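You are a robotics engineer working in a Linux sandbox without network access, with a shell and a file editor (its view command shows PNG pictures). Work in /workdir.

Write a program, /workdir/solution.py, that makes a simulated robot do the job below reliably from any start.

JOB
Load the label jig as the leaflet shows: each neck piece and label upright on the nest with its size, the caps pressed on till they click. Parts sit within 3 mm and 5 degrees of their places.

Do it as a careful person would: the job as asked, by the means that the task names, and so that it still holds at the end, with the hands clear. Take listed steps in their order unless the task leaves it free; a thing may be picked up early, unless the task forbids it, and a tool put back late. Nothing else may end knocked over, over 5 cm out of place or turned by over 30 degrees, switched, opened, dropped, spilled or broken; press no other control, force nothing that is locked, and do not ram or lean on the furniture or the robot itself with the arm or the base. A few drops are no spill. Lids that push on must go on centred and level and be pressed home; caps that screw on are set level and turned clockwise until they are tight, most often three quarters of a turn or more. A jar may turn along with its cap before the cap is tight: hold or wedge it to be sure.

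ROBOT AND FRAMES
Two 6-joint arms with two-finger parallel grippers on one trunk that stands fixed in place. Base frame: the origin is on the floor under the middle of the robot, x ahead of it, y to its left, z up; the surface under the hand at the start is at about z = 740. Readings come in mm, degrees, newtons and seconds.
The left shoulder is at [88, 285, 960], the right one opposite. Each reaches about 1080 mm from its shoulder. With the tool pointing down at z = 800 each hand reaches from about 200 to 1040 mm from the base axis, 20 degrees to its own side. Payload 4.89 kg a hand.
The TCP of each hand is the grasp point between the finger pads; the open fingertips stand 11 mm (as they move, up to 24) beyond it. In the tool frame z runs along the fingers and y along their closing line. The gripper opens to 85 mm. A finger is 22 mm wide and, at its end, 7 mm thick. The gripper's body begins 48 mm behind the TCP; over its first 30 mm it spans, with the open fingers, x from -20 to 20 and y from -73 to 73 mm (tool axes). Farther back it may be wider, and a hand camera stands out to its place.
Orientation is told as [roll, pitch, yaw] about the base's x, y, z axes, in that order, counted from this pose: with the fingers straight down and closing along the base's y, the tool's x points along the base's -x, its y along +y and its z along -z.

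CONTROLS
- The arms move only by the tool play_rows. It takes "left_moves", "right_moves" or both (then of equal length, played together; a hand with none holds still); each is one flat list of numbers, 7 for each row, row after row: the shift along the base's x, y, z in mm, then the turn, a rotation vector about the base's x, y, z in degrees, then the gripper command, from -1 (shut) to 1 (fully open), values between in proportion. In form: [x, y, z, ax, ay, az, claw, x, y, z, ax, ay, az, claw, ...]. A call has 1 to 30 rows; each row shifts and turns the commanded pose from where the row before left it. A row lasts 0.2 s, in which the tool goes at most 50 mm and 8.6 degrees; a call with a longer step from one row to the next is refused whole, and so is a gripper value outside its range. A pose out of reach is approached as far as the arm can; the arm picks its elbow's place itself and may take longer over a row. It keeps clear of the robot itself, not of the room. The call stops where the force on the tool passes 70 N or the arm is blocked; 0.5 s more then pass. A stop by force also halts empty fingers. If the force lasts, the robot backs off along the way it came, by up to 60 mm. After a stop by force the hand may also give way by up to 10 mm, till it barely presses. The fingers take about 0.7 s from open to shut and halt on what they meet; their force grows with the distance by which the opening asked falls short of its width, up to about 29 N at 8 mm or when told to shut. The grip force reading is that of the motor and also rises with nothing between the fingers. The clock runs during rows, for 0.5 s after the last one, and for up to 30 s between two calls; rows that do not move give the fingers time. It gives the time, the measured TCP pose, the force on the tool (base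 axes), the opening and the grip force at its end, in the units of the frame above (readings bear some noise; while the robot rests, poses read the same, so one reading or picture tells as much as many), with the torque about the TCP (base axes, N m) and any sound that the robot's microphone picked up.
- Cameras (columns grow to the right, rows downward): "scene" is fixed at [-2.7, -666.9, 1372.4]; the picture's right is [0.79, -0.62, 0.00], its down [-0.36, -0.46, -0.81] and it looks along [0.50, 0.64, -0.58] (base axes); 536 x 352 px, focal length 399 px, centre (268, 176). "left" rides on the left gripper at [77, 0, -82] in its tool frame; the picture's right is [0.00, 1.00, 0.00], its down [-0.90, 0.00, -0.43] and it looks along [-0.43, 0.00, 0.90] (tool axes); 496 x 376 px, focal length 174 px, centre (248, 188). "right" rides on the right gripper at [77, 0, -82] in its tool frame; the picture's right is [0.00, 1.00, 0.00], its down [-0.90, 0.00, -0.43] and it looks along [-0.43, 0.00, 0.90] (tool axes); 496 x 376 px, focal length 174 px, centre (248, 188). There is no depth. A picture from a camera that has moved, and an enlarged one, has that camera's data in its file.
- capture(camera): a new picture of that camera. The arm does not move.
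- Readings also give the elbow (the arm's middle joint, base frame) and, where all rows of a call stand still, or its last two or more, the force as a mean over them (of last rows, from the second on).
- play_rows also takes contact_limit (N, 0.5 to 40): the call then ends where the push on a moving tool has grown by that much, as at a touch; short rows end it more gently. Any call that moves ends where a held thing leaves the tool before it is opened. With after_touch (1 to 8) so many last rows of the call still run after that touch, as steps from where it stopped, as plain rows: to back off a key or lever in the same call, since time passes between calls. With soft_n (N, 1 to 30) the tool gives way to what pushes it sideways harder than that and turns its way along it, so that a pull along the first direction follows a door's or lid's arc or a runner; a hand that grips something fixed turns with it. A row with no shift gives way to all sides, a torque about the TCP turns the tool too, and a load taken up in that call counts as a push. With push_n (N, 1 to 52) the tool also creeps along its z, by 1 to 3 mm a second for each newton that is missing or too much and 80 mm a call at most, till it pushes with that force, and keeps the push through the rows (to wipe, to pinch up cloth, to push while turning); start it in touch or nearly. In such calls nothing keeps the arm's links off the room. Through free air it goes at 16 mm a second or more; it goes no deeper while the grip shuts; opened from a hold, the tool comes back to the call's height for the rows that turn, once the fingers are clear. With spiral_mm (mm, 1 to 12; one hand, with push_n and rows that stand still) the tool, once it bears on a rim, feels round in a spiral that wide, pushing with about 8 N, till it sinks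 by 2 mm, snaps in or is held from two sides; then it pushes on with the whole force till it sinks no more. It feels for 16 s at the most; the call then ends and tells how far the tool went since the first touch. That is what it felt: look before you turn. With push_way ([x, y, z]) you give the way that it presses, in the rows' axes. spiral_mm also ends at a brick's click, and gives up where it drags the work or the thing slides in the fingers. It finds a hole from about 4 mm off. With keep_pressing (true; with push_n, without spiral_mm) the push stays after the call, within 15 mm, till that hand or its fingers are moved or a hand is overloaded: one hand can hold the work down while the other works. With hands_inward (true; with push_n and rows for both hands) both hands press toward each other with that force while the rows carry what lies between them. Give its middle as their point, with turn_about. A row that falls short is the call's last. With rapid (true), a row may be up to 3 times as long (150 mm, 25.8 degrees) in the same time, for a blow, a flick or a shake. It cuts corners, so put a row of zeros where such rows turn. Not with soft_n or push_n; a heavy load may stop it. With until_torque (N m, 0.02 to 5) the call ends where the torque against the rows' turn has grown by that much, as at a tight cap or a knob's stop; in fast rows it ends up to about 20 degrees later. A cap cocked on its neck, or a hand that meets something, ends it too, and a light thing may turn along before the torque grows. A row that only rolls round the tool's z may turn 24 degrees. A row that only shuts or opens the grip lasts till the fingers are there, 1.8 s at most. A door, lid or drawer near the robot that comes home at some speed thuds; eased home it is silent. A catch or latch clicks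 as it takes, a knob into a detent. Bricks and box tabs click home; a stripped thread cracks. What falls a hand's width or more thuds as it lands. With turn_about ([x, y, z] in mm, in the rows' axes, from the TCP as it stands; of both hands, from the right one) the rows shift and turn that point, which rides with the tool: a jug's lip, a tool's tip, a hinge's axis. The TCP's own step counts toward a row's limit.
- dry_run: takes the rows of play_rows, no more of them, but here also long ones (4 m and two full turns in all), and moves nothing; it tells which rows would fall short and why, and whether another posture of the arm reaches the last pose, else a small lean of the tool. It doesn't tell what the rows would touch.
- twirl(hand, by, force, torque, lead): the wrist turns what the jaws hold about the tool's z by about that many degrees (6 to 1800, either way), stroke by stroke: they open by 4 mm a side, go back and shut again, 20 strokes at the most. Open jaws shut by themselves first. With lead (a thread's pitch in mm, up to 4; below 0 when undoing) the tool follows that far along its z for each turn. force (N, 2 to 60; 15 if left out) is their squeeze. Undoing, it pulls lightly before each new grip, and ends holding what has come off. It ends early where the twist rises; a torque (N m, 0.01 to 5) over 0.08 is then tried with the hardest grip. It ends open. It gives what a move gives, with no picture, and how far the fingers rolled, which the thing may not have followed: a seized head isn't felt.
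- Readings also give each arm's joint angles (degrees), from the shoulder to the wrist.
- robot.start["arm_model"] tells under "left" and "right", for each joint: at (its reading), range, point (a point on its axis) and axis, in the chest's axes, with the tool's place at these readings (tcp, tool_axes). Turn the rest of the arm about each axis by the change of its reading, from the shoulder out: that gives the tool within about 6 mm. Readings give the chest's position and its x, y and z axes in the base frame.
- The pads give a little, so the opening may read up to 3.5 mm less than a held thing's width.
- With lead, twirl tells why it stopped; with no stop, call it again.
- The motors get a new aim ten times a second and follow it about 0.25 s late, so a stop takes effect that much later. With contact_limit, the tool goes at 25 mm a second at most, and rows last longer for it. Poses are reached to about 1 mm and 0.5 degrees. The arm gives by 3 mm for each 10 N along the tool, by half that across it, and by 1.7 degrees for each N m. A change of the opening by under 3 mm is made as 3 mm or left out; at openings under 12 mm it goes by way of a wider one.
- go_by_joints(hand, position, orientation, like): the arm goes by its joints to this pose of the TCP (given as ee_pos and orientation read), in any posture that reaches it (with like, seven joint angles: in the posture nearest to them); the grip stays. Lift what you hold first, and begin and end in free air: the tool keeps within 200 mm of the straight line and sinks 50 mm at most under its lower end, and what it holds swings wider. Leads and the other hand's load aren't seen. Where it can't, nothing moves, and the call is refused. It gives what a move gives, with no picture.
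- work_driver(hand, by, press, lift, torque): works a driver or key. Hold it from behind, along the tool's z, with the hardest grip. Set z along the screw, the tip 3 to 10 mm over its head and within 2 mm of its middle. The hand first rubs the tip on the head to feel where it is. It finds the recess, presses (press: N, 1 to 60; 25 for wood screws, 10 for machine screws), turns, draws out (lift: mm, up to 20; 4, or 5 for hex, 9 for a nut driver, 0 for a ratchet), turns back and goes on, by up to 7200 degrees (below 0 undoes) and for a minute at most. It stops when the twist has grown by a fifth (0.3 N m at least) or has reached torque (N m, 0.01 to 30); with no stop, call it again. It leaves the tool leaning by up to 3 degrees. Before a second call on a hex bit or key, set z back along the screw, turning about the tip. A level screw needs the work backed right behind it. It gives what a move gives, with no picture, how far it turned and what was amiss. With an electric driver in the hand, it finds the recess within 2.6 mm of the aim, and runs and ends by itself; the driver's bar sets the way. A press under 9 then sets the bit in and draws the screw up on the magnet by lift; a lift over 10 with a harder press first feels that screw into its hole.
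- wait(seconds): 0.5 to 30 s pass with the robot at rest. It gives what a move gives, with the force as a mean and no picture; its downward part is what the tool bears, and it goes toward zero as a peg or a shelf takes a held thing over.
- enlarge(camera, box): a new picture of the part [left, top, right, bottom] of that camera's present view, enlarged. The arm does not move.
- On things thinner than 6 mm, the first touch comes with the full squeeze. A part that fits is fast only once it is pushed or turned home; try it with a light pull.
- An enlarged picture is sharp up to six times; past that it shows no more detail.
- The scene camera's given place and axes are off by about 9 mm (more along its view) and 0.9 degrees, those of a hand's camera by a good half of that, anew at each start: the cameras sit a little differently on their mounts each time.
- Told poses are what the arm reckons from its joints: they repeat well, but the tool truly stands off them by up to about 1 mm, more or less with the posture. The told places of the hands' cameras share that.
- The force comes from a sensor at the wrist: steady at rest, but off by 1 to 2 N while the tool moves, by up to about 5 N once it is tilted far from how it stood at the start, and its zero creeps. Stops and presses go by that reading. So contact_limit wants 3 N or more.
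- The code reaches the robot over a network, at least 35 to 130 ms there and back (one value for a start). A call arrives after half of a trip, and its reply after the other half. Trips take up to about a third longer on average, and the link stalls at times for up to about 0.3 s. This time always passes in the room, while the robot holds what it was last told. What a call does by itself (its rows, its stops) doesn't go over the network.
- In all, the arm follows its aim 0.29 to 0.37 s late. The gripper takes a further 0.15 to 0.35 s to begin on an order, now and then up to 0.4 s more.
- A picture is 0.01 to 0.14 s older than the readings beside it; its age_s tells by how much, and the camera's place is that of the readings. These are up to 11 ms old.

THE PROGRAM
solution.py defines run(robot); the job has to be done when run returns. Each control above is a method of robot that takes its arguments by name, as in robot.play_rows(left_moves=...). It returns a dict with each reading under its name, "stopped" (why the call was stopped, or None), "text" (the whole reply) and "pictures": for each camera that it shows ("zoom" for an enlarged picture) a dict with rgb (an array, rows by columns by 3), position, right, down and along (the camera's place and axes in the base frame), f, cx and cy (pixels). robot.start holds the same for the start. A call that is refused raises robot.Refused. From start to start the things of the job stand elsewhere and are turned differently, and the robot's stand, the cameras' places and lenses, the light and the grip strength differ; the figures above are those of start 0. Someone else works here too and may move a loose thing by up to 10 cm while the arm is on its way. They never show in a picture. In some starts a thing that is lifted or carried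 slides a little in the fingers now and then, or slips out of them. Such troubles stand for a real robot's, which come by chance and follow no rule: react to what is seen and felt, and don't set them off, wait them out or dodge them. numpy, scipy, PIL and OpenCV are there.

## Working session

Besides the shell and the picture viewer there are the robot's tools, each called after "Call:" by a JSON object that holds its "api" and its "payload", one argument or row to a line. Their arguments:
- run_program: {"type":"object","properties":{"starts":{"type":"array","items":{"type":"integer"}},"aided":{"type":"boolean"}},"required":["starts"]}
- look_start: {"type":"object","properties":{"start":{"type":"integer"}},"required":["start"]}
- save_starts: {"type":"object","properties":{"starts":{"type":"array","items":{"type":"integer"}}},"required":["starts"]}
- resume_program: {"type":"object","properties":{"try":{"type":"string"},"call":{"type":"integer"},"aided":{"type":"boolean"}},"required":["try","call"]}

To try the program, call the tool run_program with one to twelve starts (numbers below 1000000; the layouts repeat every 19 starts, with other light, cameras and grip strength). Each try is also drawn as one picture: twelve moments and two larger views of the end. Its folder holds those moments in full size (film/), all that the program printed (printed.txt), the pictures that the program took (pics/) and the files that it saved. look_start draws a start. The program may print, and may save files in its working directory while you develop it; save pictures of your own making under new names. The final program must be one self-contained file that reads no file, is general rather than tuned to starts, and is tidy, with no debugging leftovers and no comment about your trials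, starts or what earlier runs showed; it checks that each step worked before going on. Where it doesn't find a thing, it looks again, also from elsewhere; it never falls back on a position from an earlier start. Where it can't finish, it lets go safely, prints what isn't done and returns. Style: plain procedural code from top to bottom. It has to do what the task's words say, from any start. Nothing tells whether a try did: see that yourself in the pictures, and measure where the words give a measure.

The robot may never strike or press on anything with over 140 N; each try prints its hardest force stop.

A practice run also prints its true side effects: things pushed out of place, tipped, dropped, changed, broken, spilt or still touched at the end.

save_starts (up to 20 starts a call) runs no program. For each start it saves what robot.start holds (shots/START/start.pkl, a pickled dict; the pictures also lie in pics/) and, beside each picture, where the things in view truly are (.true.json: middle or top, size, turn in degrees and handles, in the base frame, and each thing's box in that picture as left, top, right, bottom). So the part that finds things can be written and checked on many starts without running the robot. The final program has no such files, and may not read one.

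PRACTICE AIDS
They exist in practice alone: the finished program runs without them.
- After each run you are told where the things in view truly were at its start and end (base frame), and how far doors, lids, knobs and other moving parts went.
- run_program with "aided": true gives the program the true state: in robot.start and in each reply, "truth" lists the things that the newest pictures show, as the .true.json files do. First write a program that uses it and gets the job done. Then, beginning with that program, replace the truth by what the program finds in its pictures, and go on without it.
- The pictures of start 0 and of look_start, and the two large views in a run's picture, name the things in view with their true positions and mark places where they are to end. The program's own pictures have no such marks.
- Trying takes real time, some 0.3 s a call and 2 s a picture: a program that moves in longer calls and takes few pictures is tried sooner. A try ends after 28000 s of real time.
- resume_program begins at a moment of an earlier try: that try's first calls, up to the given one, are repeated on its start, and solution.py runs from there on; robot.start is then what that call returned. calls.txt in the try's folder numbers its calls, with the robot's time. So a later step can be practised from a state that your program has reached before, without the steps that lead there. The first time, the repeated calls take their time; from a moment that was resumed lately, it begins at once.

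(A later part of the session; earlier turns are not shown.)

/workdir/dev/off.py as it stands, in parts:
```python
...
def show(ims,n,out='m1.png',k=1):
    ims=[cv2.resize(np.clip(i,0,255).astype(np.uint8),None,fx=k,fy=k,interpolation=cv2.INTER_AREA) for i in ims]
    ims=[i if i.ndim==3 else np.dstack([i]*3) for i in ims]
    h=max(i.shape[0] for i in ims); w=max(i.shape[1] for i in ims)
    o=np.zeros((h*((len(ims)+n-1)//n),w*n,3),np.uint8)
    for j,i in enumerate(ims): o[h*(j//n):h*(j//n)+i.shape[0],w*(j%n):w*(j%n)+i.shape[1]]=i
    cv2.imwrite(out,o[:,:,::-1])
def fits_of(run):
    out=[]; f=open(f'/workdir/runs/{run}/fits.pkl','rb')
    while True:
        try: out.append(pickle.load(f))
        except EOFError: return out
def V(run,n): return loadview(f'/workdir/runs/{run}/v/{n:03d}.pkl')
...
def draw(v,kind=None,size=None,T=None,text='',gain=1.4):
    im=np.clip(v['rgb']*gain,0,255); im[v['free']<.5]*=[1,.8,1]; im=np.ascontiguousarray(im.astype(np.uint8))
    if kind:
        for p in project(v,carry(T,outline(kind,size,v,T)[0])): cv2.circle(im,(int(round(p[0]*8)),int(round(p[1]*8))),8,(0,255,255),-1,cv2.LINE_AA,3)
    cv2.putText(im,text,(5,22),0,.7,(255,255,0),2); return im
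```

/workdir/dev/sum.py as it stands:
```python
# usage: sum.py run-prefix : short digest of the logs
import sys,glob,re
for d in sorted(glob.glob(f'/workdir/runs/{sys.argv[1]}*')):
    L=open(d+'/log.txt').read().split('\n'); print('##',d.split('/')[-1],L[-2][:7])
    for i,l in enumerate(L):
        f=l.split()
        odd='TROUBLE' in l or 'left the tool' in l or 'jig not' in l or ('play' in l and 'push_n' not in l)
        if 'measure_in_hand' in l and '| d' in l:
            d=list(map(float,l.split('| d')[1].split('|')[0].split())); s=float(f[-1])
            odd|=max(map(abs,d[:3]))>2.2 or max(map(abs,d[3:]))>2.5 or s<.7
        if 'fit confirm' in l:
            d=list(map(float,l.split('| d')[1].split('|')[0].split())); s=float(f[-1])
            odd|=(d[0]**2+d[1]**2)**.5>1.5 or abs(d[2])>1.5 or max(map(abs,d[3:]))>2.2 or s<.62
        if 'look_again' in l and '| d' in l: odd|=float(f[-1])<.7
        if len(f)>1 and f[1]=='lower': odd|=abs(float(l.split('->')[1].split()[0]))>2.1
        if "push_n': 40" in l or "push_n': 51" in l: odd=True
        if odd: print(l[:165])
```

Call:
{"api": "run_program", "payload": {
  "starts": [0,2,3,6,7,8,10,13,14,15]
}}

```text
start 0: the program ran to its end; ended at 665 s after 867 calls; force stops 0; side effects: none; picture: runs/022_start0/film.png
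truly, at the start (base frame, mm): label jig plate middle [445.0, 50.0, 757.0], turned -90.0 degrees; silicone pad middle [368.0, 414.0, 752.0], turned -90.0 degrees; small neck piece middle [535.0, 277.0, 756.0], turned -90.0 degrees; small neck label middle [385.0, -147.0, 755.0], turned -90.0 degrees; silicone pad middle [368.0, 276.0, 752.0], turned -90.0 degrees; medium neck piece middle [452.0, 277.0, 756.0], turned -90.0 degrees; medium neck label middle [525.0, -147.0, 755.0], turned -90.0 degrees; silicone pad middle [282.0, 414.0, 752.0], turned -90.0 degrees; large neck piece middle [535.0, 413.0, 756.0], turned -90.0 degrees; large neck label middle [315.0, -147.0, 755.0], turned -90.0 degrees; silicone pad middle [259.0, 276.0, 752.0], turned 116.0 degrees; extra large neck piece middle [452.0, 413.0, 756.0], turned -90.0 degrees; extra large neck label middle [455.0, -147.0, 755.0], turned -90.0 degrees; window guide middle [407.0, -289.0, 765.0], turned -178.0 degrees; window guide middle [410.0, -350.0, 765.0], turned 0.0 degrees; clamp cap middle [593.0, -168.0, 749.0], turned 46.0 degrees
truly, at the end (base frame, mm): label jig plate middle [445.0, 50.0, 757.0], turned -90.0 degrees; silicone pad middle [407.0, 111.0, 756.0], turned -90.0 degrees; small neck piece middle [498.0, 110.0, 761.0], turned -90.0 degrees; small neck label middle [385.0, -147.0, 755.0], turned -90.0 degrees; silicone pad middle [497.0, 110.0, 756.0], turned -90.0 degrees; medium neck piece middle [498.0, -11.0, 761.0], turned -90.0 degrees; medium neck label middle [525.0, -147.0, 755.0], turned -90.0 degrees; silicone pad middle [408.0, -10.0, 756.0], turned -90.0 degrees; large neck piece middle [407.0, 110.0, 761.0], turned -90.0 degrees; large neck label middle [315.0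, -147.0, 755.0], turned -90.0 degrees; silicone pad middle [497.0, -9.0, 756.0], turned 90.0 degrees; extra large neck piece middle [407.0, -9.0, 761.0], turned -91.0 degrees; extra large neck label middle [455.0, -147.0, 755.0], turned -90.0 degrees; window guide middle [496.0, 51.0, 772.0], turned 90.0 degrees; window guide middle [406.0, 51.0, 772.0], turned 90.0 degrees; clamp cap middle [593.0, -168.0, 749.0], turned 46.0 degrees
Trying again: a cap is not where it was.
Trying again: a cap is not where it was.
Trying again: a cap is not where it was.
Trying again: a cap is not where it was.
Trying again: a cap is not where it was.
Trying again: a cap is not where it was.
Trying again: a cap is not where it was.
Trying again: a cap is not where it was.
Trying again: a cap is not where it was.
Trying again: a cap is not where it was.
Stopped: not every cap could be loaded.
Not done: caps, labels.

start 2: the program ran to its end; ended at 522 s after 538 calls; force stops 0; side effects: none; picture: runs/022_start2/film.png
truly, at the start (base frame, mm): label jig plate middle [445.0, -150.0, 757.0], turned -90.0 degrees; silicone pad middle [368.0, 214.0, 752.0], turned -90.0 degrees; small neck piece middle [535.0, 77.0, 756.0], turned -90.0 degrees; small neck label middle [385.0, -347.0, 755.0], turned -90.0 degrees; silicone pad middle [368.0, 76.0, 752.0], turned -90.0 degrees; medium neck piece middle [452.0, 77.0, 756.0], turned -90.0 degrees; medium neck label middle [525.0, -347.0, 755.0], turned -90.0 degrees; silicone pad middle [248.0, 249.0, 752.0], turned -90.0 degrees; large neck piece middle [535.0, 213.0, 756.0], turned -90.0 degrees; large neck label middle [315.0, -347.0, 755.0], turned -90.0 degrees; silicone pad middle [282.0, 76.0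, 752.0], turned -90.0 degrees; extra large neck piece middle [452.0, 213.0, 756.0], turned -90.0 degrees; extra large neck label middle [455.0, -347.0, 755.0], turned -90.0 degrees; window guide middle [410.0, -475.0, 765.0], turned 0.0 degrees; window guide middle [410.0, -550.0, 765.0], turned 0.0 degrees; clamp cap middle [570.0, -372.0, 756.0], turned 49.0 degrees
truly, at the end (base frame, mm): label jig plate middle [445.0, -150.0, 757.0], turned -90.0 degrees; silicone pad middle [407.0, -89.0, 756.0], turned -90.0 degrees; small neck piece middle [497.0, -90.0, 761.0], turned -90.0 degrees; small neck label middle [496.0, -88.0, 762.0], turned -90.0 degrees; silicone pad middle [497.0, -90.0, 756.0], turned -90.0 degrees; medium neck piece middle [497.0, -209.0, 761.0], turned -90.0 degrees; medium neck label middle [496.0, -210.0, 762.0], turned -90.0 degrees; silicone pad middle [407.0, -210.0, 756.0], turned -90.0 degrees; large neck piece middle [407.0, -90.0, 761.0], turned -90.0 degrees; large neck label middle [406.0, -88.0, 762.0], turned -90.0 degrees; silicone pad middle [497.0, -209.0, 756.0], turned -90.0 degrees; extra large neck piece middle [408.0, -210.0, 761.0], turned -90.0 degrees; extra large neck label middle [406.0, -209.0, 762.0], turned -90.0 degrees; window guide middle [496.0, -149.0, 772.0], turned 90.0 degrees; window guide middle [407.0, -149.0, 772.0], turned 90.0 degrees; clamp cap middle [496.0, -274.0, 773.0], turned 50.0 degrees
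The jig is loaded.

start 3: the program ran to its end; ended at 423 s after 390 calls; force stops 0; side effects: none; picture: runs/022_start3/film.png
truly, at the start (base frame, mm): label jig plate middle [445.0, 0.0, 757.0], turned -90.0 degrees; silicone pad middle [368.0, 364.0, 752.0], turned -90.0 degrees; small neck piece middle [535.0, 227.0, 756.0], turned -90.0 degrees; small neck label middle [373.0, -194.0, 755.0], turned -90.0 degrees; silicone pad middle [368.0, 226.0, 752.0], turned -90.0 degrees; medium neck piece middle [452.0, 227.0, 756.0], turned -90.0 degrees; medium neck label middle [513.0, -193.0, 755.0], turned -90.0 degrees; silicone pad middle [265.0, 428.0, 752.0], turned -85.0 degrees; large neck piece middle [535.0, 363.0, 756.0], turned -90.0 degrees; silicone pad middle [282.0, 226.0, 752.0], turned -90.0 degrees; extra large neck piece middle [452.0, 363.0, 756.0], turned -90.0 degrees; extra large neck label middle [443.0, -193.0, 755.0], turned -90.0 degrees; window guide middle [398.0, -322.0, 765.0], turned 0.0 degrees; window guide middle [399.0, -397.0, 765.0], turned 0.0 degrees; clamp cap middle [544.0, -259.0, 756.0], turned -166.0 degrees; clamp cap middle [394.0, -253.0, 756.0], turned 48.0 degrees
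truly, at the end (base frame, mm): label jig plate middle [445.0, 0.0, 757.0], turned -90.0 degrees; silicone pad middle [369.0, 354.0, 752.0], turned -89.0 degrees; small neck piece middle [535.0, 227.0, 756.0], turned -90.0 degrees; small neck label middle [373.0, -194.0, 755.0], turned -90.0 degrees; silicone pad middle [497.0, 60.0, 756.0], turned -90.0 degrees; medium neck piece middle [452.0, 227.0, 756.0], turned -90.0 degrees; medium neck label middle [513.0, -193.0, 755.0], turned -90.0 degrees; silicone pad middle [266.0, 427.0, 752.0], turned -85.0 degrees; large neck piece middle [535.0, 363.0, 756.0], turned -90.0 degrees; large neck label middle [303.0, -194.0, 755.0], turned -90.0 degrees; silicone pad middle [340.0, 220.0, 752.0], turned -85.0 degrees; extra large neck piece middle [452.0, 363.0, 756.0], turned -90.0 degrees; extra large neck label middle [443.0, -193.0, 755.0], turned -90.0 degrees; window guide middle [398.0, -322.0, 765.0], turned 0.0 degrees; window guide middle [399.0, -397.0, 765.0], turned 0.0 degrees; clamp cap middle [544.0, -259.0, 756.0], turned -166.0 degrees
Trying again: a pad is not in the fingers.
Trying again: the pad does not go down into its place.
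Trying again: the pad does not go down into its place.
Trying again: the pad does not go down into its place.
Trying again: a pad is not where it was.
Trying again: the pad does not go down into its place.
Trying again: the pad does not go down into its place.
Trying again: the pad does not go down into its place.
Trying again: the pad does not go down into its place.
Trying again: the pad does not go down into its place.
Stopped: not every pad could be loaded.
Not done: pads, neck pieces, guides, caps, labels.

start 6: the program ran to its end; ended at 596 s after 679 calls; force stops 0; side effects: none; picture: runs/022_start6/film.png
truly, at the start (base frame, mm): label jig plate middle [495.0, 50.0, 757.0], turned -90.0 degrees; silicone pad middle [418.0, 414.0, 752.0], turned -90.0 degrees; small neck piece middle [585.0, 277.0, 756.0], turned -90.0 degrees; small neck label middle [435.0, -147.0, 755.0], turned -90.0 degrees; silicone pad middle [418.0, 276.0, 752.0], turned -90.0 degrees; medium neck piece middle [502.0, 277.0, 756.0], turned -90.0 degrees; medium neck label middle [575.0, -147.0, 755.0], turned -90.0 degrees; silicone pad middle [311.0, 473.0, 752.0], turned -65.0 degrees; large neck piece middle [585.0, 413.0, 756.0], turned -90.0 degrees; large neck label middle [365.0, -147.0, 755.0], turned -90.0 degrees; silicone pad middle [305.0, 312.0, 752.0], turned -169.0 degrees; extra large neck piece middle [502.0, 413.0, 756.0], turned -90.0 degrees; extra large neck label middle [505.0, -147.0, 755.0], turned -90.0 degrees; window guide middle [460.0, -275.0, 765.0], turned 0.0 degrees; window guide middle [460.0, -350.0, 765.0], turned 0.0 degrees; clamp cap middle [602.0, -223.0, 756.0], turned 106.0 degrees
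truly, at the end (base frame, mm): label jig plate middle [495.0, 50.0, 757.0], turned -90.0 degrees; silicone pad middle [457.0, 110.0, 756.0], turned -90.0 degrees; small neck piece middle [547.0, 111.0, 761.0], turned -90.0 degrees; small neck label middle [435.0, -147.0, 755.0], turned -90.0 degrees; silicone pad middle [547.0, 111.0, 756.0], turned -90.0 degrees; medium neck piece middle [547.0, -10.0, 761.0], turned -90.0 degrees; medium neck label middle [575.0, -147.0, 755.0], turned -90.0 degrees; silicone pad middle [457.0, -9.0, 756.0], turned -90.0 degrees; large neck piece middle [456.0, 111.0, 761.0], turned -90.0 degrees; large neck label middle [365.0, -147.0, 755.0], turned -90.0 degrees; silicone pad middle [547.0, -9.0, 756.0], turned -90.0 degrees; extra large neck piece middle [456.0, -9.0, 761.0], turned -90.0 degrees; extra large neck label middle [505.0, -147.0, 755.0], turned -90.0 degrees; window guide middle [546.0, 50.0, 772.0], turned -90.0 degrees; window guide middle [456.0, 50.0, 772.0], turned 90.0 degrees; clamp cap middle [546.0, -74.0, 773.0], turned 106.0 degrees
Trying again: a cap is not where it was.
Trying again: a cap is not where it was.
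Trying again: a cap is not where it was.
Trying again: a cap is not where it was.
Trying again: a cap is not where it was.
Trying again: a cap is not where it was.
Trying again: a cap is not where it was.
Trying again: a cap is not where it was.
Trying again: a cap is not where it was.
Trying again: a cap is not where it was.
Stopped: not every cap could be loaded.
Not done: caps, labels.

start 7: the program ran to its end; ended at 401 s after 367 calls; force stops 0; side effects: none; picture: runs/022_start7/film.png
truly, at the start (base frame, mm): label jig plate middle [545.0, -100.0, 757.0], turned -90.0 degrees; silicone pad middle [468.0, 264.0, 752.0], turned -90.0 degrees; small neck piece middle [635.0, 127.0, 756.0], turned -90.0 degrees; small neck label middle [485.0, -297.0, 755.0], turned -90.0 degrees; silicone pad middle [468.0, 126.0, 752.0], turned -90.0 degrees; medium neck piece middle [552.0, 127.0, 756.0], turned -90.0 degrees; medium neck label middle [625.0, -297.0, 755.0], turned -90.0 degrees; silicone pad middle [358.0, 284.0, 752.0], turned 30.0 degrees; large neck piece middle [635.0, 263.0, 756.0], turned -90.0 degrees; large neck label middle [415.0, -297.0, 755.0], turned -90.0 degrees; silicone pad middle [382.0, 126.0, 752.0], turned -90.0 degrees; extra large neck piece middle [552.0, 263.0, 756.0], turned -90.0 degrees; extra large neck label middle [555.0, -297.0, 755.0], turned -90.0 degrees; window guide middle [510.0, -425.0, 765.0], turned 0.0 degrees; window guide middle [510.0, -500.0, 765.0], turned 0.0 degrees; clamp cap middle [685.0, -397.0, 748.0], turned -8.0 degrees
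truly, at the end (base frame, mm): label jig plate middle [507.0, -90.0, 757.0], turned -91.0 degrees; silicone pad middle [470.0, -30.0, 756.0], turned -91.0 degrees; small neck piece middle [564.0, -31.0, 761.0], turned -90.0 degrees; small neck label middle [485.0, -297.0, 755.0], turned -90.0 degrees; silicone pad middle [560.0, -30.0, 756.0], turned -91.0 degrees; medium neck piece middle [558.0, -150.0, 761.0], turned -91.0 degrees; medium neck label middle [625.0, -297.0, 755.0], turned -90.0 degrees; silicone pad middle [468.0, -149.0, 756.0], turned 89.0 degrees; large neck piece middle [473.0, -30.0, 761.0], turned -91.0 degrees; large neck label middle [415.0, -297.0, 755.0], turned -90.0 degrees; silicone pad middle [558.0, -150.0, 756.0], turned -91.0 degrees; extra large neck piece middle [475.0, -149.0, 761.0], turned -90.0 degrees; extra large neck label middle [555.0, -297.0, 755.0], turned -90.0 degrees; window guide middle [510.0, -425.0, 765.0], turned 0.0 degrees; window guide middle [510.0, -500.0, 765.0], turned 0.0 degrees; clamp cap middle [685.0, -397.0, 748.0], turned -8.0 degrees
Trying again: the right camera sees too little of the jig.
Trying again: the neck piece does not sit true.
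Trying again: a neck piece is not in the fingers.
Trying again: the neck piece does not sit true.
Trying again: a neck piece is not in the fingers.
Trying again: the neck piece does not sit true.
Trying again: a neck piece is not in the fingers.
Trying again: a neck piece is not in the fingers.
Trying again: a neck piece is not in the fingers.
Trying again: a neck piece is not in the fingers.
Trying again: a neck piece is not in the fingers.
Stopped: not every neck piece could be loaded.
Not done: neck pieces, guides, caps, labels.

start 8: the program ran to its end; ended at 687 s after 847 calls; force stops 0; side effects: none; picture: runs/022_start8/film.png
truly, at the start (base frame, mm): label jig plate middle [445.0, -50.0, 757.0], turned -90.0 degrees; silicone pad middle [368.0, 314.0, 752.0], turned -90.0 degrees; small neck piece middle [535.0, 177.0, 756.0], turned -90.0 degrees; small neck label middle [385.0, -247.0, 755.0], turned -90.0 degrees; silicone pad middle [368.0, 176.0, 752.0], turned -90.0 degrees; medium neck piece middle [452.0, 177.0, 756.0], turned -90.0 degrees; medium neck label middle [525.0, -247.0, 755.0], turned -90.0 degrees; silicone pad middle [264.0, 353.0, 752.0], turned 12.0 degrees; large neck piece middle [535.0, 313.0, 756.0], turned -90.0 degrees; large neck label middle [315.0, -247.0, 755.0], turned -90.0 degrees; silicone pad middle [267.0, 122.0, 752.0], turned 177.0 degrees; extra large neck piece middle [452.0, 313.0, 756.0], turned -90.0 degrees; extra large neck label middle [455.0, -247.0, 755.0], turned -90.0 degrees; window guide middle [410.0, -375.0, 765.0], turned 0.0 degrees; window guide middle [410.0, -450.0, 765.0], turned 0.0 degrees; clamp cap middle [574.0, -238.0, 756.0], turned -100.0 degrees
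truly, at the end (base frame, mm): label jig plate middle [445.0, -50.0, 757.0], turned -90.0 degrees; silicone pad middle [407.0, 10.0, 756.0], turned -90.0 degrees; small neck piece middle [497.0, 10.0, 761.0], turned -90.0 degrees; small neck label middle [385.0, -247.0, 755.0], turned -90.0 degrees; silicone pad middle [497.0, 10.0, 756.0], turned -90.0 degrees; medium neck piece middle [497.0, -110.0, 761.0], turned -89.0 degrees; medium neck label middle [525.0, -247.0, 755.0], turned -90.0 degrees; silicone pad middle [407.0, -109.0, 756.0], turned 90.0 degrees; large neck piece middle [407.0, 10.0, 761.0], turned -89.0 degrees; large neck label middle [315.0, -247.0, 755.0], turned -90.0 degrees; silicone pad middle [497.0, -110.0, 756.0], turned 90.0 degrees; extra large neck piece middle [407.0, -109.0, 761.0], turned -90.0 degrees; extra large neck label middle [455.0, -247.0, 755.0], turned -90.0 degrees; window guide middle [496.0, -50.0, 772.0], turned 90.0 degrees; window guide middle [405.0, -51.0, 772.0], turned -90.0 degrees; clamp cap middle [496.0, 74.0, 773.0], turned -100.0 degrees
Trying again: the left hand stopped on its way (stopped in row 5 (left hand): the held thing left the tool; the commanded pose is now the measured one).
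Trying again: a cap is not where it was.
Trying again: a cap is not where it was.
Trying again: a cap is not where it was.
Trying again: a cap is not where it was.
Trying again: a cap is not where it was.
Trying again: a cap is not where it was.
Trying again: a cap is not where it was.
Trying again: a cap is not where it was.
Trying again: a cap is not where it was.
Trying again: a cap is not where it was.
Stopped: not every cap could be loaded.
Not done: caps, labels.

start 10: the program ran to its end; ended at 580 s after 594 calls; force stops 0; side effects: none; picture: runs/022_start10/film.png
truly, at the start (base frame, mm): label jig plate middle [595.0, 0.0, 757.0], turned -90.0 degrees; silicone pad middle [528.0, 356.0, 752.0], turned 88.0 degrees; small neck piece middle [685.0, 227.0, 756.0], turned -90.0 degrees; small neck label middle [535.0, -197.0, 755.0], turned -90.0 degrees; silicone pad middle [518.0, 226.0, 752.0], turned -90.0 degrees; medium neck piece middle [602.0, 227.0, 756.0], turned -90.0 degrees; medium neck label middle [675.0, -197.0, 755.0], turned -90.0 degrees; silicone pad middle [431.0, 397.0, 752.0], turned 105.0 degrees; large neck piece middle [685.0, 363.0, 756.0], turned -90.0 degrees; large neck label middle [465.0, -197.0, 755.0], turned -90.0 degrees; silicone pad middle [390.0, 210.0, 751.0], turned 85.0 degrees; extra large neck piece middle [602.0, 363.0, 756.0], turned -90.0 degrees; extra large neck label middle [605.0, -197.0, 755.0], turned -90.0 degrees; window guide middle [560.0, -325.0, 765.0], turned 0.0 degrees; window guide middle [560.0, -400.0, 765.0], turned 0.0 degrees; clamp cap middle [640.0, -264.0, 756.0], turned -90.0 degrees
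truly, at the end (base frame, mm): label jig plate middle [595.0, 0.0, 757.0], turned -90.0 degrees; silicone pad middle [557.0, 60.0, 756.0], turned 90.0 degrees; small neck piece middle [648.0, 60.0, 761.0], turned -90.0 degrees; small neck label middle [645.0, 60.0, 762.0], turned -90.0 degrees; silicone pad middle [647.0, 61.0, 756.0], turned -90.0 degrees; medium neck piece middle [648.0, -61.0, 761.0], turned -90.0 degrees; medium neck label middle [646.0, -61.0, 762.0], turned -91.0 degrees; silicone pad middle [557.0, -60.0, 756.0], turned 90.0 degrees; large neck piece middle [555.0, 60.0, 761.0], turned -90.0 degrees; large neck label middle [556.0, 60.0, 762.0], turned -91.0 degrees; silicone pad middle [647.0, -60.0, 756.0], turned 90.0 degrees; extra large neck piece middle [557.0, -60.0, 761.0], turned -90.0 degrees; extra large neck label middle [556.0, -60.0, 762.0], turned -90.0 degrees; window guide middle [646.0, 0.0, 772.0], turned 90.0 degrees; window guide middle [556.0, 0.0, 772.0], turned -90.0 degrees; clamp cap middle [646.0, 124.0, 773.0], turned -90.0 degrees
Trying again: a cap is not where it was.
The jig is loaded.

start 13: the program ran to its end; ended at 662 s after 675 calls; force stops 0; side effects: none; picture: runs/022_start13/film.png
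truly, at the start (base frame, mm): label jig plate middle [445.0, -50.0, 757.0], turned -90.0 degrees; silicone pad middle [368.0, 314.0, 752.0], turned -90.0 degrees; small neck piece middle [535.0, 177.0, 756.0], turned -90.0 degrees; small neck label middle [385.0, -247.0, 755.0], turned -90.0 degrees; silicone pad middle [368.0, 176.0, 752.0], turned -90.0 degrees; medium neck piece middle [452.0, 177.0, 756.0], turned -90.0 degrees; medium neck label middle [525.0, -247.0, 755.0], turned -90.0 degrees; silicone pad middle [257.0, 346.0, 752.0], turned -179.0 degrees; large neck piece middle [535.0, 313.0, 756.0], turned -90.0 degrees; large neck label middle [315.0, -247.0, 755.0], turned -90.0 degrees; silicone pad middle [281.0, 204.0, 752.0], turned 79.0 degrees; extra large neck piece middle [452.0, 313.0, 756.0], turned -90.0 degrees; extra large neck label middle [455.0, -247.0, 755.0], turned -90.0 degrees; window guide middle [410.0, -375.0, 765.0], turned 0.0 degrees; window guide middle [410.0, -450.0, 765.0], turned 0.0 degrees; clamp cap middle [571.0, -379.0, 756.0], turned 111.0 degrees
truly, at the end (base frame, mm): label jig plate middle [445.0, -50.0, 757.0], turned -90.0 degrees; silicone pad middle [407.0, 11.0, 756.0], turned -90.0 degrees; small neck piece middle [497.0, 10.0, 761.0], turned -90.0 degrees; small neck label middle [496.0, 10.0, 762.0], turned -90.0 degrees; silicone pad middle [497.0, 10.0, 756.0], turned -90.0 degrees; medium neck piece middle [496.0, -110.0, 761.0], turned -90.0 degrees; medium neck label middle [497.0, -110.0, 762.0], turned -90.0 degrees; silicone pad middle [408.0, -110.0, 756.0], turned -90.0 degrees; large neck piece middle [408.0, 10.0, 761.0], turned -90.0 degrees; large neck label middle [405.0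, 10.0, 762.0], turned -90.0 degrees; silicone pad middle [497.0, -110.0, 756.0], turned 90.0 degrees; extra large neck piece middle [406.0, -109.0, 761.0], turned -90.0 degrees; extra large neck label middle [406.0, -110.0, 762.0], turned -90.0 degrees; window guide middle [497.0, -49.0, 772.0], turned 90.0 degrees; window guide middle [406.0, -50.0, 772.0], turned 90.0 degrees; clamp cap middle [406.0, 74.0, 773.0], turned 111.0 degrees
Trying again: a cap is not where it was.
The jig is loaded.

start 14: the program ran to its end; ended at 529 s after 604 calls; force stops 0; side effects: none; picture: runs/022_start14/film.png
truly, at the start (base frame, mm): label jig plate middle [595.0, 50.0, 757.0], turned -90.0 degrees; silicone pad middle [518.0, 414.0, 752.0], turned -90.0 degrees; small neck piece middle [685.0, 277.0, 756.0], turned -90.0 degrees; small neck label middle [535.0, -147.0, 755.0], turned -90.0 degrees; silicone pad middle [518.0, 276.0, 752.0], turned -90.0 degrees; medium neck piece middle [602.0, 277.0, 756.0], turned -90.0 degrees; medium neck label middle [675.0, -147.0, 755.0], turned -90.0 degrees; silicone pad middle [403.0, 439.0, 752.0], turned 89.0 degrees; large neck piece middle [685.0, 413.0, 756.0], turned -90.0 degrees; large neck label middle [465.0, -147.0, 755.0], turned -90.0 degrees; silicone pad middle [387.0, 259.0, 750.0], turned -84.0 degrees; extra large neck piece middle [602.0, 413.0, 756.0], turned -90.0 degrees; extra large neck label middle [605.0, -147.0, 755.0], turned -90.0 degrees; window guide middle [560.0, -275.0, 765.0], turned 0.0 degrees; window guide middle [560.0, -350.0, 765.0], turned 0.0 degrees; clamp cap middle [716.0, -229.0, 756.0], turned -111.0 degrees
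truly, at the end (base frame, mm): label jig plate middle [595.0, 50.0, 757.0], turned -90.0 degrees; silicone pad middle [557.0, 109.0, 756.0], turned -90.0 degrees; small neck piece middle [649.0, 111.0, 761.0], turned -90.0 degrees; small neck label middle [535.0, -147.0, 755.0], turned -90.0 degrees; silicone pad middle [647.0, 110.0, 756.0], turned -90.0 degrees; medium neck piece middle [647.0, -9.0, 761.0], turned -90.0 degrees; medium neck label middle [675.0, -147.0, 755.0], turned -90.0 degrees; silicone pad middle [557.0, -11.0, 756.0], turned 90.0 degrees; large neck piece middle [557.0, 110.0, 761.0], turned -90.0 degrees; large neck label middle [465.0, -147.0, 755.0], turned -90.0 degrees; silicone pad middle [647.0, -10.0, 756.0], turned -90.0 degrees; extra large neck piece middle [557.0, -10.0, 761.0], turned -90.0 degrees; extra large neck label middle [605.0, -147.0, 755.0], turned -90.0 degrees; window guide middle [646.0, 51.0, 772.0], turned 90.0 degrees; window guide middle [556.0, 49.0, 772.0], turned -90.0 degrees; clamp cap middle [556.0, 174.0, 773.0], turned -108.0 degrees
Trying again: the left hand stopped on its way (stopped in row 5 (left hand): the held thing left the tool; the commanded pose is now the measured one).
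Trying again: a cap is not where it was.
Trying again: no loose cap was found.
Trying again: no loose cap was found.
Stopped: not every cap could be loaded.
Not done: caps, labels.

start 15: the program ran to its end; ended at 792 s after 827 calls; force stops 0; side effects: none; picture: runs/022_start15/film.png
truly, at the start (base frame, mm): label jig plate middle [445.0, 0.0, 757.0], turned -90.0 degrees; silicone pad middle [368.0, 364.0, 752.0], turned -90.0 degrees; small neck piece middle [535.0, 227.0, 756.0], turned -90.0 degrees; small neck label middle [385.0, -197.0, 755.0], turned -90.0 degrees; silicone pad middle [368.0, 226.0, 752.0], turned -90.0 degrees; medium neck piece middle [452.0, 227.0, 756.0], turned -90.0 degrees; medium neck label middle [525.0, -197.0, 755.0], turned -90.0 degrees; silicone pad middle [249.0, 378.0, 752.0], turned 65.0 degrees; large neck piece middle [535.0, 363.0, 756.0], turned -90.0 degrees; large neck label middle [315.0, -197.0, 755.0], turned -90.0 degrees; silicone pad middle [255.0, 244.0, 752.0], turned 135.0 degrees; extra large neck piece middle [452.0, 363.0, 756.0], turned -90.0 degrees; extra large neck label middle [455.0, -197.0, 755.0], turned -90.0 degrees; window guide middle [410.0, -325.0, 765.0], turned 0.0 degrees; window guide middle [410.0, -400.0, 765.0], turned 0.0 degrees; clamp cap middle [596.0, -268.0, 749.0], turned 93.0 degrees
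truly, at the end (base frame, mm): label jig plate middle [445.0, -1.0, 757.0], turned -90.0 degrees; silicone pad middle [408.0, 59.0, 756.0], turned -90.0 degrees; small neck piece middle [497.0, 59.0, 761.0], turned -90.0 degrees; small neck label middle [497.0, 60.0, 762.0], turned -88.0 degrees; silicone pad middle [497.0, 60.0, 756.0], turned -90.0 degrees; medium neck piece middle [497.0, -61.0, 761.0], turned -90.0 degrees; medium neck label middle [497.0, -60.0, 762.0], turned -89.0 degrees; silicone pad middle [408.0, -61.0, 756.0], turned 90.0 degrees; large neck piece middle [408.0, 59.0, 761.0], turned -90.0 degrees; large neck label middle [409.0, 60.0, 762.0], turned -90.0 degrees; silicone pad middle [497.0, -60.0, 756.0], turned 90.0 degrees; extra large neck piece middle [407.0, -61.0, 761.0], turned -90.0 degrees; extra large neck label middle [407.0, -60.0, 762.0], turned -93.0 degrees; window guide middle [497.0, -1.0, 772.0], turned 90.0 degrees; window guide middle [407.0, -1.0, 772.0], turned -90.0 degrees; clamp cap middle [497.0, -125.0, 773.0], turned 150.0 degrees
Trying again: a cap is not in the fingers.
Trying again: the right hand stopped on its way (stopped in row 7 (right hand): the held thing left the tool; the commanded pose is now the measured one).
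Trying again: the fingers met something beside the label.
Trying again: the fingers met something beside the label.
Trying again: the fingers met something beside the label.
Trying again: the fingers met something beside the label.
Trying again: the fingers met something beside the label.
Trying again: the fingers met something beside the label.
Trying again: the fingers met something beside the label.
Trying again: the fingers met something beside the label.
Trying again: the fingers met something beside the label.
Stopped: not every label could be loaded.
Not done: labels.
```

```bash
cd /workdir && for s in 0 6 8 14; do python3 dev/sum.py 022_start$s | head -14 | cut -c1-150; done
```

```text
## 022_start0  665.4 
 108.7    fit confirm [37] pad None | 51.8 -58.4 0.4 -90.1 -1.5 -0.1 | d -1.6 -0.2 0.4 -0.1 -1.5 -0.1 | s 0.80
 142.2    fit measure_in_hand [44] pad None | -37.5 -59.9 30.0 90.0 0.7 -0.0 | d 0.3 -0.0 -0.1 0.2 0.5 0.0 | s 0.56
 153.1    fit confirm [46] pad None | 51.4 -58.1 1.2 -90.3 -1.3 -0.8 | d -1.9 -0.6 1.2 -0.3 -1.3 -0.8 | s 0.83
 232.3    fit confirm [66] neck piece M | 53.6 -60.8 8.3 -89.5 0.1 0.1 | d 0.8 1.6 0.3 0.5 0.1 0.1 | s 0.95
 431.7 TROUBLE examine_cap a cap is not where it was
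 450.2 TROUBLE examine_cap a cap is not where it was
 475.8 TROUBLE examine_cap a cap is not where it was
 502.0 TROUBLE examine_cap a cap is not where it was
 528.2 TROUBLE examine_cap a cap is not where it was
 556.1 TROUBLE examine_cap a cap is not where it was
 584.3 TROUBLE examine_cap a cap is not where it was
 611.8 TROUBLE examine_cap a cap is not where it was
 632.1 TROUBLE examine_cap a cap is not where it was
## 022_start6  595.9 
 164.7    fit confirm [46] pad None | 51.4 -58.3 0.9 -90.3 -1.2 -0.8 | d -1.7 -0.6 0.9 -0.3 -1.2 -0.8 | s 0.75
 403.6 TROUBLE examine_cap a cap is not where it was
 459.1 TROUBLE examine_cap a cap is not where it was
 475.3 TROUBLE examine_cap a cap is not where it was
 491.5 TROUBLE examine_cap a cap is not where it was
 507.8 TROUBLE examine_cap a cap is not where it was
 523.9 TROUBLE examine_cap a cap is not where it was
 540.5 TROUBLE examine_cap a cap is not where it was
 556.7 TROUBLE examine_cap a cap is not where it was
 573.1 TROUBLE examine_cap a cap is not where it was
 590.0 TROUBLE examine_cap a cap is not where it was
## 022_start8  687.1 
  79.7    play {} stopped in row 5 (left hand): the held thing left the tool; the commanded pose is now the measured one [] [465.4, 50.1, 827.0] [-0.3
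  79.7 TROUBLE put the left hand stopped on its way (stopped in row 5 (left hand): the held thing left the tool; the commanded pose is now the measure
 299.4    fit measure_in_hand [93] guide None | -38.5 -0.7 34.5 90.2 4.5 0.0 | d 0.0 0.0 -5.0 0.3 4.8 -0.0 | s 1.00
 302.9    lower -38.4 -3.5 45.7 -90.0 4.6 -0.2 -> 4.3 err -1.5 0.2 4.2 -0.0 -0.6 0.3 [0.3, 0.2, 0.4] [-0.06, 0.03, 0.02] stopped in row 13 (right hand
 331.4 TROUBLE examine_cap a cap is not where it was
 516.1 TROUBLE examine_cap a cap is not where it was
 534.0 TROUBLE examine_cap a cap is not where it was
 551.6 TROUBLE examine_cap a cap is not where it was
 569.6 TROUBLE examine_cap a cap is not where it was
 588.2 TROUBLE examine_cap a cap is not where it was
 616.2 TROUBLE examine_cap a cap is not where it was
 644.4 TROUBLE examine_cap a cap is not where it was
 663.7 TROUBLE examine_cap a cap is not where it was
## 022_start14  528.7 
  97.8    play {} stopped in row 5 (left hand): the held thing left the tool; the commanded pose is now the measured one [] [471.0, 168.0, 826.5] [0.2
  97.8 TROUBLE put the left hand stopped on its way (stopped in row 5 (left hand): the held thing left the tool; the commanded pose is now the measure
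 209.2    fit confirm [67] neck piece S | 54.0 60.6 8.2 -90.1 -0.1 -0.1 | d -0.6 2.0 0.2 -0.1 -0.1 -0.1 | s 0.97
 252.1    fit confirm [78] neck piece S | 53.9 60.8 8.2 -90.1 -0.1 -0.0 | d -0.8 1.9 0.2 -0.1 -0.1 -0.0 | s 0.95
 398.8    fit look_again [132] cap None | 121.1 -279.3 -4.5 -0.1 -0.2 -0.3 | d 0.0 -0.0 0.0 -0.0 -0.0 0.0 | s 0.00
 398.8 TROUBLE take a cap is not where it was
 483.2 TROUBLE survey no loose cap was found
 519.6 TROUBLE survey no loose cap was found
```

```bash
cd /workdir && for s in 0 6 8 14; do echo "#### $s"; grep -B3 "TROUBLE.*cap" runs/022_start$s/log.txt | head -12 | cut -c1-150; done
```

```text
#### 0
 418.3    fit recognise [151] label M | 80.6 -197.5 2.0 -89.9 0.4 -0.4 | d -0.1 0.1 -0.5 0.2 1.0 -0.2 | s 1.00
 425.4    cap [153] -16.7 97.0 2.4 119.9 85.9 1.8 tilt 86 s 0.72 bore 0.20 0.20
 425.4 examine_cap ('cap', None) call 449
 431.7 TROUBLE examine_cap a cap is not where it was
--
 443.5    fit recognise [174] label M | 80.6 -197.3 2.3 -90.0 0.4 -0.3 | d -0.1 0.0 -0.3 0.1 0.9 -0.2 | s 1.00
 443.5 examine_cap ('cap', None) call 486
 450.2    cap [175, 176, 177] 130.5 -220.9 21.1 29.9 88.0 1.0 tilt 88 s 0.36 bore 0.42 0.20
 450.2 TROUBLE examine_cap a cap is not where it was
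--
 469.1    cap [203] -18.1 113.3 5.1 -60.1 -87.5 1.2 tilt 92 s 0.70 bore 0.20 -0.11
 469.1 examine_cap ('cap', None) call 534
#### 6
 396.5 == load_one cap call 374
 396.5 examine_cap ('cap', None) call 374
 403.6    cap [121, 122, 123] -215.6 -247.9 -1.2 120.0 -88.7 -0.6 tilt 89 s 0.42 bore 0.02 -0.01
 403.6 TROUBLE examine_cap a cap is not where it was
--
 451.2 == load_one cap call 438
 451.2 examine_cap ('cap', None) call 438
 459.1    cap [141, 142, 143] -214.4 -265.1 10.3 90.0 87.9 -0.1 tilt 88 s 0.30 bore 0.05 -0.09
 459.1 TROUBLE examine_cap a cap is not where it was
--
 467.6    fit recognise [152] label M | 80.0 -196.8 2.9 -90.0 0.1 -0.0 | d 0.1 -0.0 0.1 0.1 0.7 -0.1 | s 1.00
 467.6 examine_cap ('cap', None) call 466
#### 8
 324.2    best [114] label None | 79.8 -197.0 2.6 90.0 0.6 0.0 | d 4.1 -0.6 -0.4 0.1 0.6 0.0 | s 1.00
 324.2    fit recognise [114] label M | 79.8 -197.0 2.5 -89.9 0.2 -0.1 | d -0.0 0.0 -0.1 0.1 0.8 -0.1 | s 1.00
 324.2 examine_cap ('cap', None) call 328
 331.4 TROUBLE examine_cap a cap is not where it was
--
 509.3 == load_one cap call 538
 509.3 examine_cap ('cap', None) call 538
 516.1    cap [164, 165, 166] -16.3 -94.6 1.8 59.9 -76.8 4.2 tilt 78 s 0.36 bore 0.20 -0.02
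 516.1 TROUBLE examine_cap a cap is not where it was
--
 527.3    best [179] label None | 80.1 -197.2 2.5 89.9 0.6 0.1 | d 3.9 0.1 -0.5 -0.0 0.6 0.1 | s 1.00
 527.3    fit recognise [179] label M | 80.2 -197.1 2.1 -90.0 0.3 -0.1 | d -0.1 0.1 -0.4 0.2 0.9 -0.0 | s 1.00
#### 14
 395.4    cap [129, 130, 131] 121.1 -279.3 -4.5 -0.1 -0.2 -0.3 tilt 0 s 0.84 bore 0.20 -0.03
 395.4 take ('cap', None) call 405
 398.8    fit look_again [132] cap None | 121.1 -279.3 -4.5 -0.1 -0.2 -0.3 | d 0.0 -0.0 0.0 -0.0 -0.0 0.0 | s 0.00
 398.8 TROUBLE take a cap is not where it was
--
 483.2    cap [202] 199.0 -524.0 -10.0 -120.1 86.2 1.8 tilt 93 s 0.35 bore 0.20 0.20
 483.2    cap [203] 218.3 -458.9 4.5 179.9 -89.7 0.1 tilt 90 s 0.34 bore 0.20 0.14
 483.2    cap [204] 31.7 -461.1 1.9 119.9 87.4 0.0 tilt 87 s 0.32 bore 0.20 0.20
 483.2 TROUBLE survey no loose cap was found
--
 519.6    cap [248] 39.6 -459.5 6.2 -30.1 87.0 -0.7 tilt 93 s 0.29 bore 0.20 0.20
 519.6    cap [249] 218.6 -458.5 1.7 -30.1 86.6 0.0 tilt 93 s 0.30 bore 0.20 -0.11
```

```bash
cd /workdir && for s in 0 6 8 14; do echo "#### $s"; grep "  cap \[\|examine_cap (\|TROUBLE" runs/022_start$s/log.txt | awk '/ cap \[/{ for(i=1;i<=NF;i++) if($i=="s") sc=$(i+1); if (sc<0.55 && $3 !~ /,/) next } {print}' | head -24 | cut -c1-120; done
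```

```text
#### 0
 286.4    cap [85] -23.9 -264.3 -6.8 -0.1 0.4 -0.7 tilt 1 s 0.89 bore 0.20 -0.11
 286.4    cap [86] -199.1 -247.2 -6.1 -0.1 0.0 -0.6 tilt 1 s 0.67 bore 0.20 -0.12
 286.4    cap [87] -125.4 -261.0 -9.0 -0.1 -0.8 -0.7 tilt 1 s 0.69 bore 0.20 -0.11
 294.4    cap [100] 144.8 -229.5 28.0 -30.1 85.0 1.2 tilt 95 s 0.63 bore 0.20 0.20
 294.4 examine_cap ('cap', None) call 310
 304.6    cap [108, 109, 110] -24.9 -264.4 -4.6 -0.1 0.1 -0.5 tilt 0 s 0.90 bore 0.20 -0.04
 334.9 examine_cap ('cap', None) call 345
 342.1    cap [115, 116, 117] -125.7 -261.3 -4.8 -0.1 0.2 -0.3 tilt 0 s 0.82 bore 0.20 -0.02
 371.2 examine_cap ('cap', None) call 380
 377.6    cap [122, 123, 124] -198.8 -247.4 -4.3 -0.1 0.4 -0.4 tilt 1 s 0.76 bore 0.20 -0.03
 418.3    cap [144] 144.3 -230.0 28.3 -30.1 85.2 1.1 tilt 95 s 0.64 bore 0.20 0.20
 425.4    cap [153] -16.7 97.0 2.4 119.9 85.9 1.8 tilt 86 s 0.72 bore 0.20 0.20
 425.4 examine_cap ('cap', None) call 449
 431.7 TROUBLE examine_cap a cap is not where it was
 436.0    cap [162] -256.0 -237.8 -1.6 -90.1 89.4 -0.2 tilt 91 s 0.56 bore 0.20 0.20
 436.0    cap [164] -11.2 -86.2 -11.7 89.9 -88.2 -0.0 tilt 88 s 0.62 bore 0.20 -0.11
 443.5    cap [173] 144.3 -230.0 28.6 -30.1 84.9 1.2 tilt 95 s 0.66 bore 0.20 0.20
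 443.5 examine_cap ('cap', None) call 486
 450.2    cap [175, 176, 177] 130.5 -220.9 21.1 29.9 88.0 1.0 tilt 88 s 0.36 bore 0.42 0.20
 450.2 TROUBLE examine_cap a cap is not where it was
 454.6    cap [183] -12.1 -87.8 -8.7 59.9 -88.3 0.8 tilt 88 s 0.64 bore 0.20 -0.11
 462.0    cap [193] 134.7 -220.3 9.7 -30.1 -89.1 -0.3 tilt 91 s 0.63 bore 0.36 0.20
 469.1    cap [202] -64.0 101.9 39.6 89.9 -89.7 -0.0 tilt 90 s 0.72 bore 0.20 0.08
 469.1    cap [203] -18.1 113.3 5.1 -60.1 -87.5 1.2 tilt 92 s 0.70 bore 0.20 -0.11
#### 6
 306.9    cap [85] -217.5 -261.4 19.0 180.0 88.2 0.2 tilt 92 s 0.73 bore 0.20 0.20
 306.9    cap [86] -75.4 -271.9 -8.1 -0.0 0.5 -0.8 tilt 1 s 0.85 bore 0.20 -0.08
 306.9    cap [87] -124.9 -268.4 7.1 -0.0 -1.5 -1.8 tilt 2 s 0.57 bore 0.20 -0.14
 316.2    cap [99] 107.8 -272.8 -6.9 -0.0 0.2 -0.4 tilt 0 s 0.74 bore 0.20 -0.11
 316.2 examine_cap ('cap', None) call 304
 327.7    cap [107, 108, 109] -75.9 -272.0 -4.5 -0.0 -0.0 -0.3 tilt 0 s 0.87 bore 0.20 -0.03
 358.7 examine_cap ('cap', None) call 339
 366.8    cap [114, 115, 116] 107.0 -272.9 -4.4 -0.0 -0.1 -0.4 tilt 0 s 0.82 bore 0.20 -0.02
 396.5 examine_cap ('cap', None) call 374
 403.6    cap [121, 122, 123] -215.6 -247.9 -1.2 120.0 -88.7 -0.6 tilt 89 s 0.42 bore 0.02 -0.01
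 403.6 TROUBLE examine_cap a cap is not where it was
 407.9    cap [125] -207.3 -269.5 24.2 -90.0 89.4 0.1 tilt 91 s 0.75 bore 0.20 0.20
 407.9    cap [126] -124.6 -265.3 -8.4 -0.0 0.0 0.4 tilt 0 s 0.79 bore 0.20 -0.11
 412.6 examine_cap ('cap', None) call 403
 420.2    cap [134, 135, 136] -125.1 -266.1 -4.4 -0.0 -0.1 -0.6 tilt 1 s 0.81 bore 0.20 -0.02
 451.2 examine_cap ('cap', None) call 438
 459.1    cap [141, 142, 143] -214.4 -265.1 10.3 90.0 87.9 -0.1 tilt 88 s 0.30 bore 0.05 -0.09
 459.1 TROUBLE examine_cap a cap is not where it was
 463.5    cap [145] -207.1 -269.9 26.7 90.0 88.9 -0.1 tilt 89 s 0.73 bore 0.20 0.20
 467.6 examine_cap ('cap', None) call 466
 475.3    cap [153, 154, 155] -208.5 -254.3 10.3 -0.0 -87.7 0.5 tilt 88 s 0.19 bore 0.20 0.03
 475.3 TROUBLE examine_cap a cap is not where it was
 479.6    cap [157] -206.8 -270.0 26.8 90.0 89.0 -0.1 tilt 89 s 0.72 bore 0.20 0.20
 483.8 examine_cap ('cap', None) call 494
#### 8
  79.7 TROUBLE put the left hand stopped on its way (stopped in row 5 (left hand): the held thing left the tool; the com
 316.0    cap [99] -207.9 -258.6 0.9 179.9 -85.4 0.0 tilt 95 s 0.74 bore 0.59 0.20
 316.0    cap [100] -231.9 -224.3 33.4 179.9 -0.9 -0.6 tilt 179 s 0.60 bore 0.91 0.20
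 316.0    cap [101] -24.0 -263.5 -7.4 -0.1 0.7 -0.4 tilt 1 s 1.00 bore 0.20 -0.08
 316.0    cap [106] -16.4 -92.2 0.8 119.9 -87.8 -1.1 tilt 88 s 0.66 bore 0.20 -0.10
 324.2    cap [113] 129.9 -186.9 -8.2 -0.1 0.6 -0.4 tilt 1 s 0.92 bore 0.20 -0.12
 324.2 examine_cap ('cap', None) call 328
 331.4 TROUBLE examine_cap a cap is not where it was
 335.0    cap [119] -209.5 -258.3 -1.7 -30.1 82.1 3.7 tilt 97 s 0.74 bore 0.84 0.20
 335.0    cap [120] -232.4 -224.0 31.4 179.9 -0.9 -0.7 tilt 179 s 0.57 bore 0.92 0.20
 335.0    cap [121] -24.3 -263.6 -7.0 -0.1 0.5 -0.5 tilt 1 s 1.00 bore 0.20 -0.09
 335.0    cap [126] -26.6 -106.3 3.7 29.9 70.8 8.8 tilt 73 s 0.65 bore 0.20 0.20
 342.7    cap [133] 129.5 -186.9 -8.2 -0.1 0.6 -0.4 tilt 1 s 0.91 bore 0.20 -0.14
 342.7 examine_cap ('cap', None) call 364
 350.0    cap [135, 136, 137] 128.8 -188.1 -4.5 -0.1 -0.0 -0.4 tilt 0 s 0.88 bore 0.20 -0.02
 378.1 examine_cap ('cap', None) call 398
 385.5    cap [142, 143, 144] -25.3 -263.9 -4.2 -0.1 0.1 -0.4 tilt 0 s 0.85 bore 0.20 -0.07
 413.9 examine_cap ('cap', None) call 433
 420.6    cap [149, 150, 151] -209.8 -257.9 -2.6 -30.1 85.0 2.3 tilt 94 s 0.78 bore 0.20 0.20
 442.1 examine_cap ('cap', None) call 473
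 449.7    cap [153, 154, 155] -50.9 -356.1 5.5 -90.1 84.7 0.0 tilt 95 s 0.75 bore 0.93 -0.03
 472.2 examine_cap ('cap', None) call 503
 479.2    cap [157, 158, 159] -48.7 -343.9 -4.1 -0.1 0.1 -0.5 tilt 0 s 0.82 bore 0.20 -0.02
 509.3 examine_cap ('cap', None) call 538
#### 14
  97.8 TROUBLE put the left hand stopped on its way (stopped in row 5 (left hand): the held thing left the tool; the com
 306.2    cap [95] -190.3 -164.6 -6.6 -0.1 -0.3 -0.7 tilt 1 s 0.92 bore 0.20 -0.11
 306.2    cap [96] -31.9 -268.0 -7.9 -0.1 0.6 -0.5 tilt 1 s 0.94 bore 0.20 -0.09
 306.2    cap [97] -230.6 -262.1 34.6 179.9 -0.6 -0.4 tilt 179 s 0.57 bore 0.90 0.20
 314.1    cap [107] 121.8 -279.1 -6.7 -0.1 0.1 -0.6 tilt 1 s 0.71 bore 0.20 -0.14
 314.1 examine_cap ('cap', None) call 324
 324.7    cap [115, 116, 117] -190.0 -164.8 -4.5 -0.1 -0.5 0.0 tilt 0 s 0.92 bore 0.20 -0.00
 354.8 examine_cap ('cap', None) call 359
 362.1    cap [122, 123, 124] -33.0 -268.0 -4.5 -0.1 0.1 -0.4 tilt 0 s 0.89 bore 0.20 -0.05
 389.0 examine_cap ('cap', None) call 393
 395.4    cap [129, 130, 131] 121.1 -279.3 -4.5 -0.1 -0.2 -0.3 tilt 0 s 0.84 bore 0.20 -0.03
 398.8 TROUBLE take a cap is not where it was
 402.2    cap [134] 63.6 -266.6 -7.4 -0.1 0.3 -0.5 tilt 1 s 0.96 bore 0.20 -0.11
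 402.2    cap [135] -229.2 -262.5 39.3 179.9 -0.5 0.1 tilt 180 s 0.60 bore 0.89 0.20
 409.9 examine_cap ('cap', None) call 435
 419.5    cap [152, 153, 154] 61.5 -266.8 -4.4 -0.1 0.0 -0.3 tilt 0 s 0.89 bore 0.20 -0.08
 453.1    cap [166] -25.2 -104.3 0.2 29.9 70.6 8.9 tilt 73 s 0.61 bore 0.20 0.20
 468.0    cap [181] -67.2 97.2 52.5 89.9 -89.8 0.0 tilt 90 s 0.56 bore 0.20 0.19
 483.2 TROUBLE survey no loose cap was found
 504.8    cap [227] -66.4 98.3 48.7 89.9 -89.9 0.0 tilt 90 s 0.59 bore 0.20 0.11
 507.9    cap [231] 92.9 -212.7 5.1 -30.1 79.7 5.3 tilt 99 s 0.57 bore 0.20 0.20
 519.6 TROUBLE survey no loose cap was found
```

```bash
cd /workdir && cat > dev/vv.py <<'EOF'
# usage: vv.py ncols scale run:n run:n ...   (views with the best/last fit drawn)
exec(open('/workdir/dev/off.py').read())
ims=[]
for a in sys.argv[3:]:
    run,ns=a.split(':'); F=fits_of(run)
    for n in map(int,ns.split(',')):
        f=[f for f in F if n in f['views']]; v=V(run,n); tag=f"{run.split('start')[1]}:{n}"
        if f:
            g=[x for x in f if x['who'] in('<genexpr>','best_fit')]; f=max(g,key=lambda x:x['support']) if g and f[-1] is g[-1] else f[-1]
            ims.append(draw(v,f['kind'],f['size'],f['T'],f"{tag} {f['who'][:7]} {f['support']:.2f}"))
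        else: ims.append(draw(v,text=tag))
show(ims,int(sys.argv[1]),k=float(sys.argv[2]))
EOF
python3 dev/vv.py 4 .75 022_start0:86,100,153,175,176,177 022_start6:85,87,121,122,123 022_start8:99,100,106,149 022_start14:97
```

```text
(no output)
```

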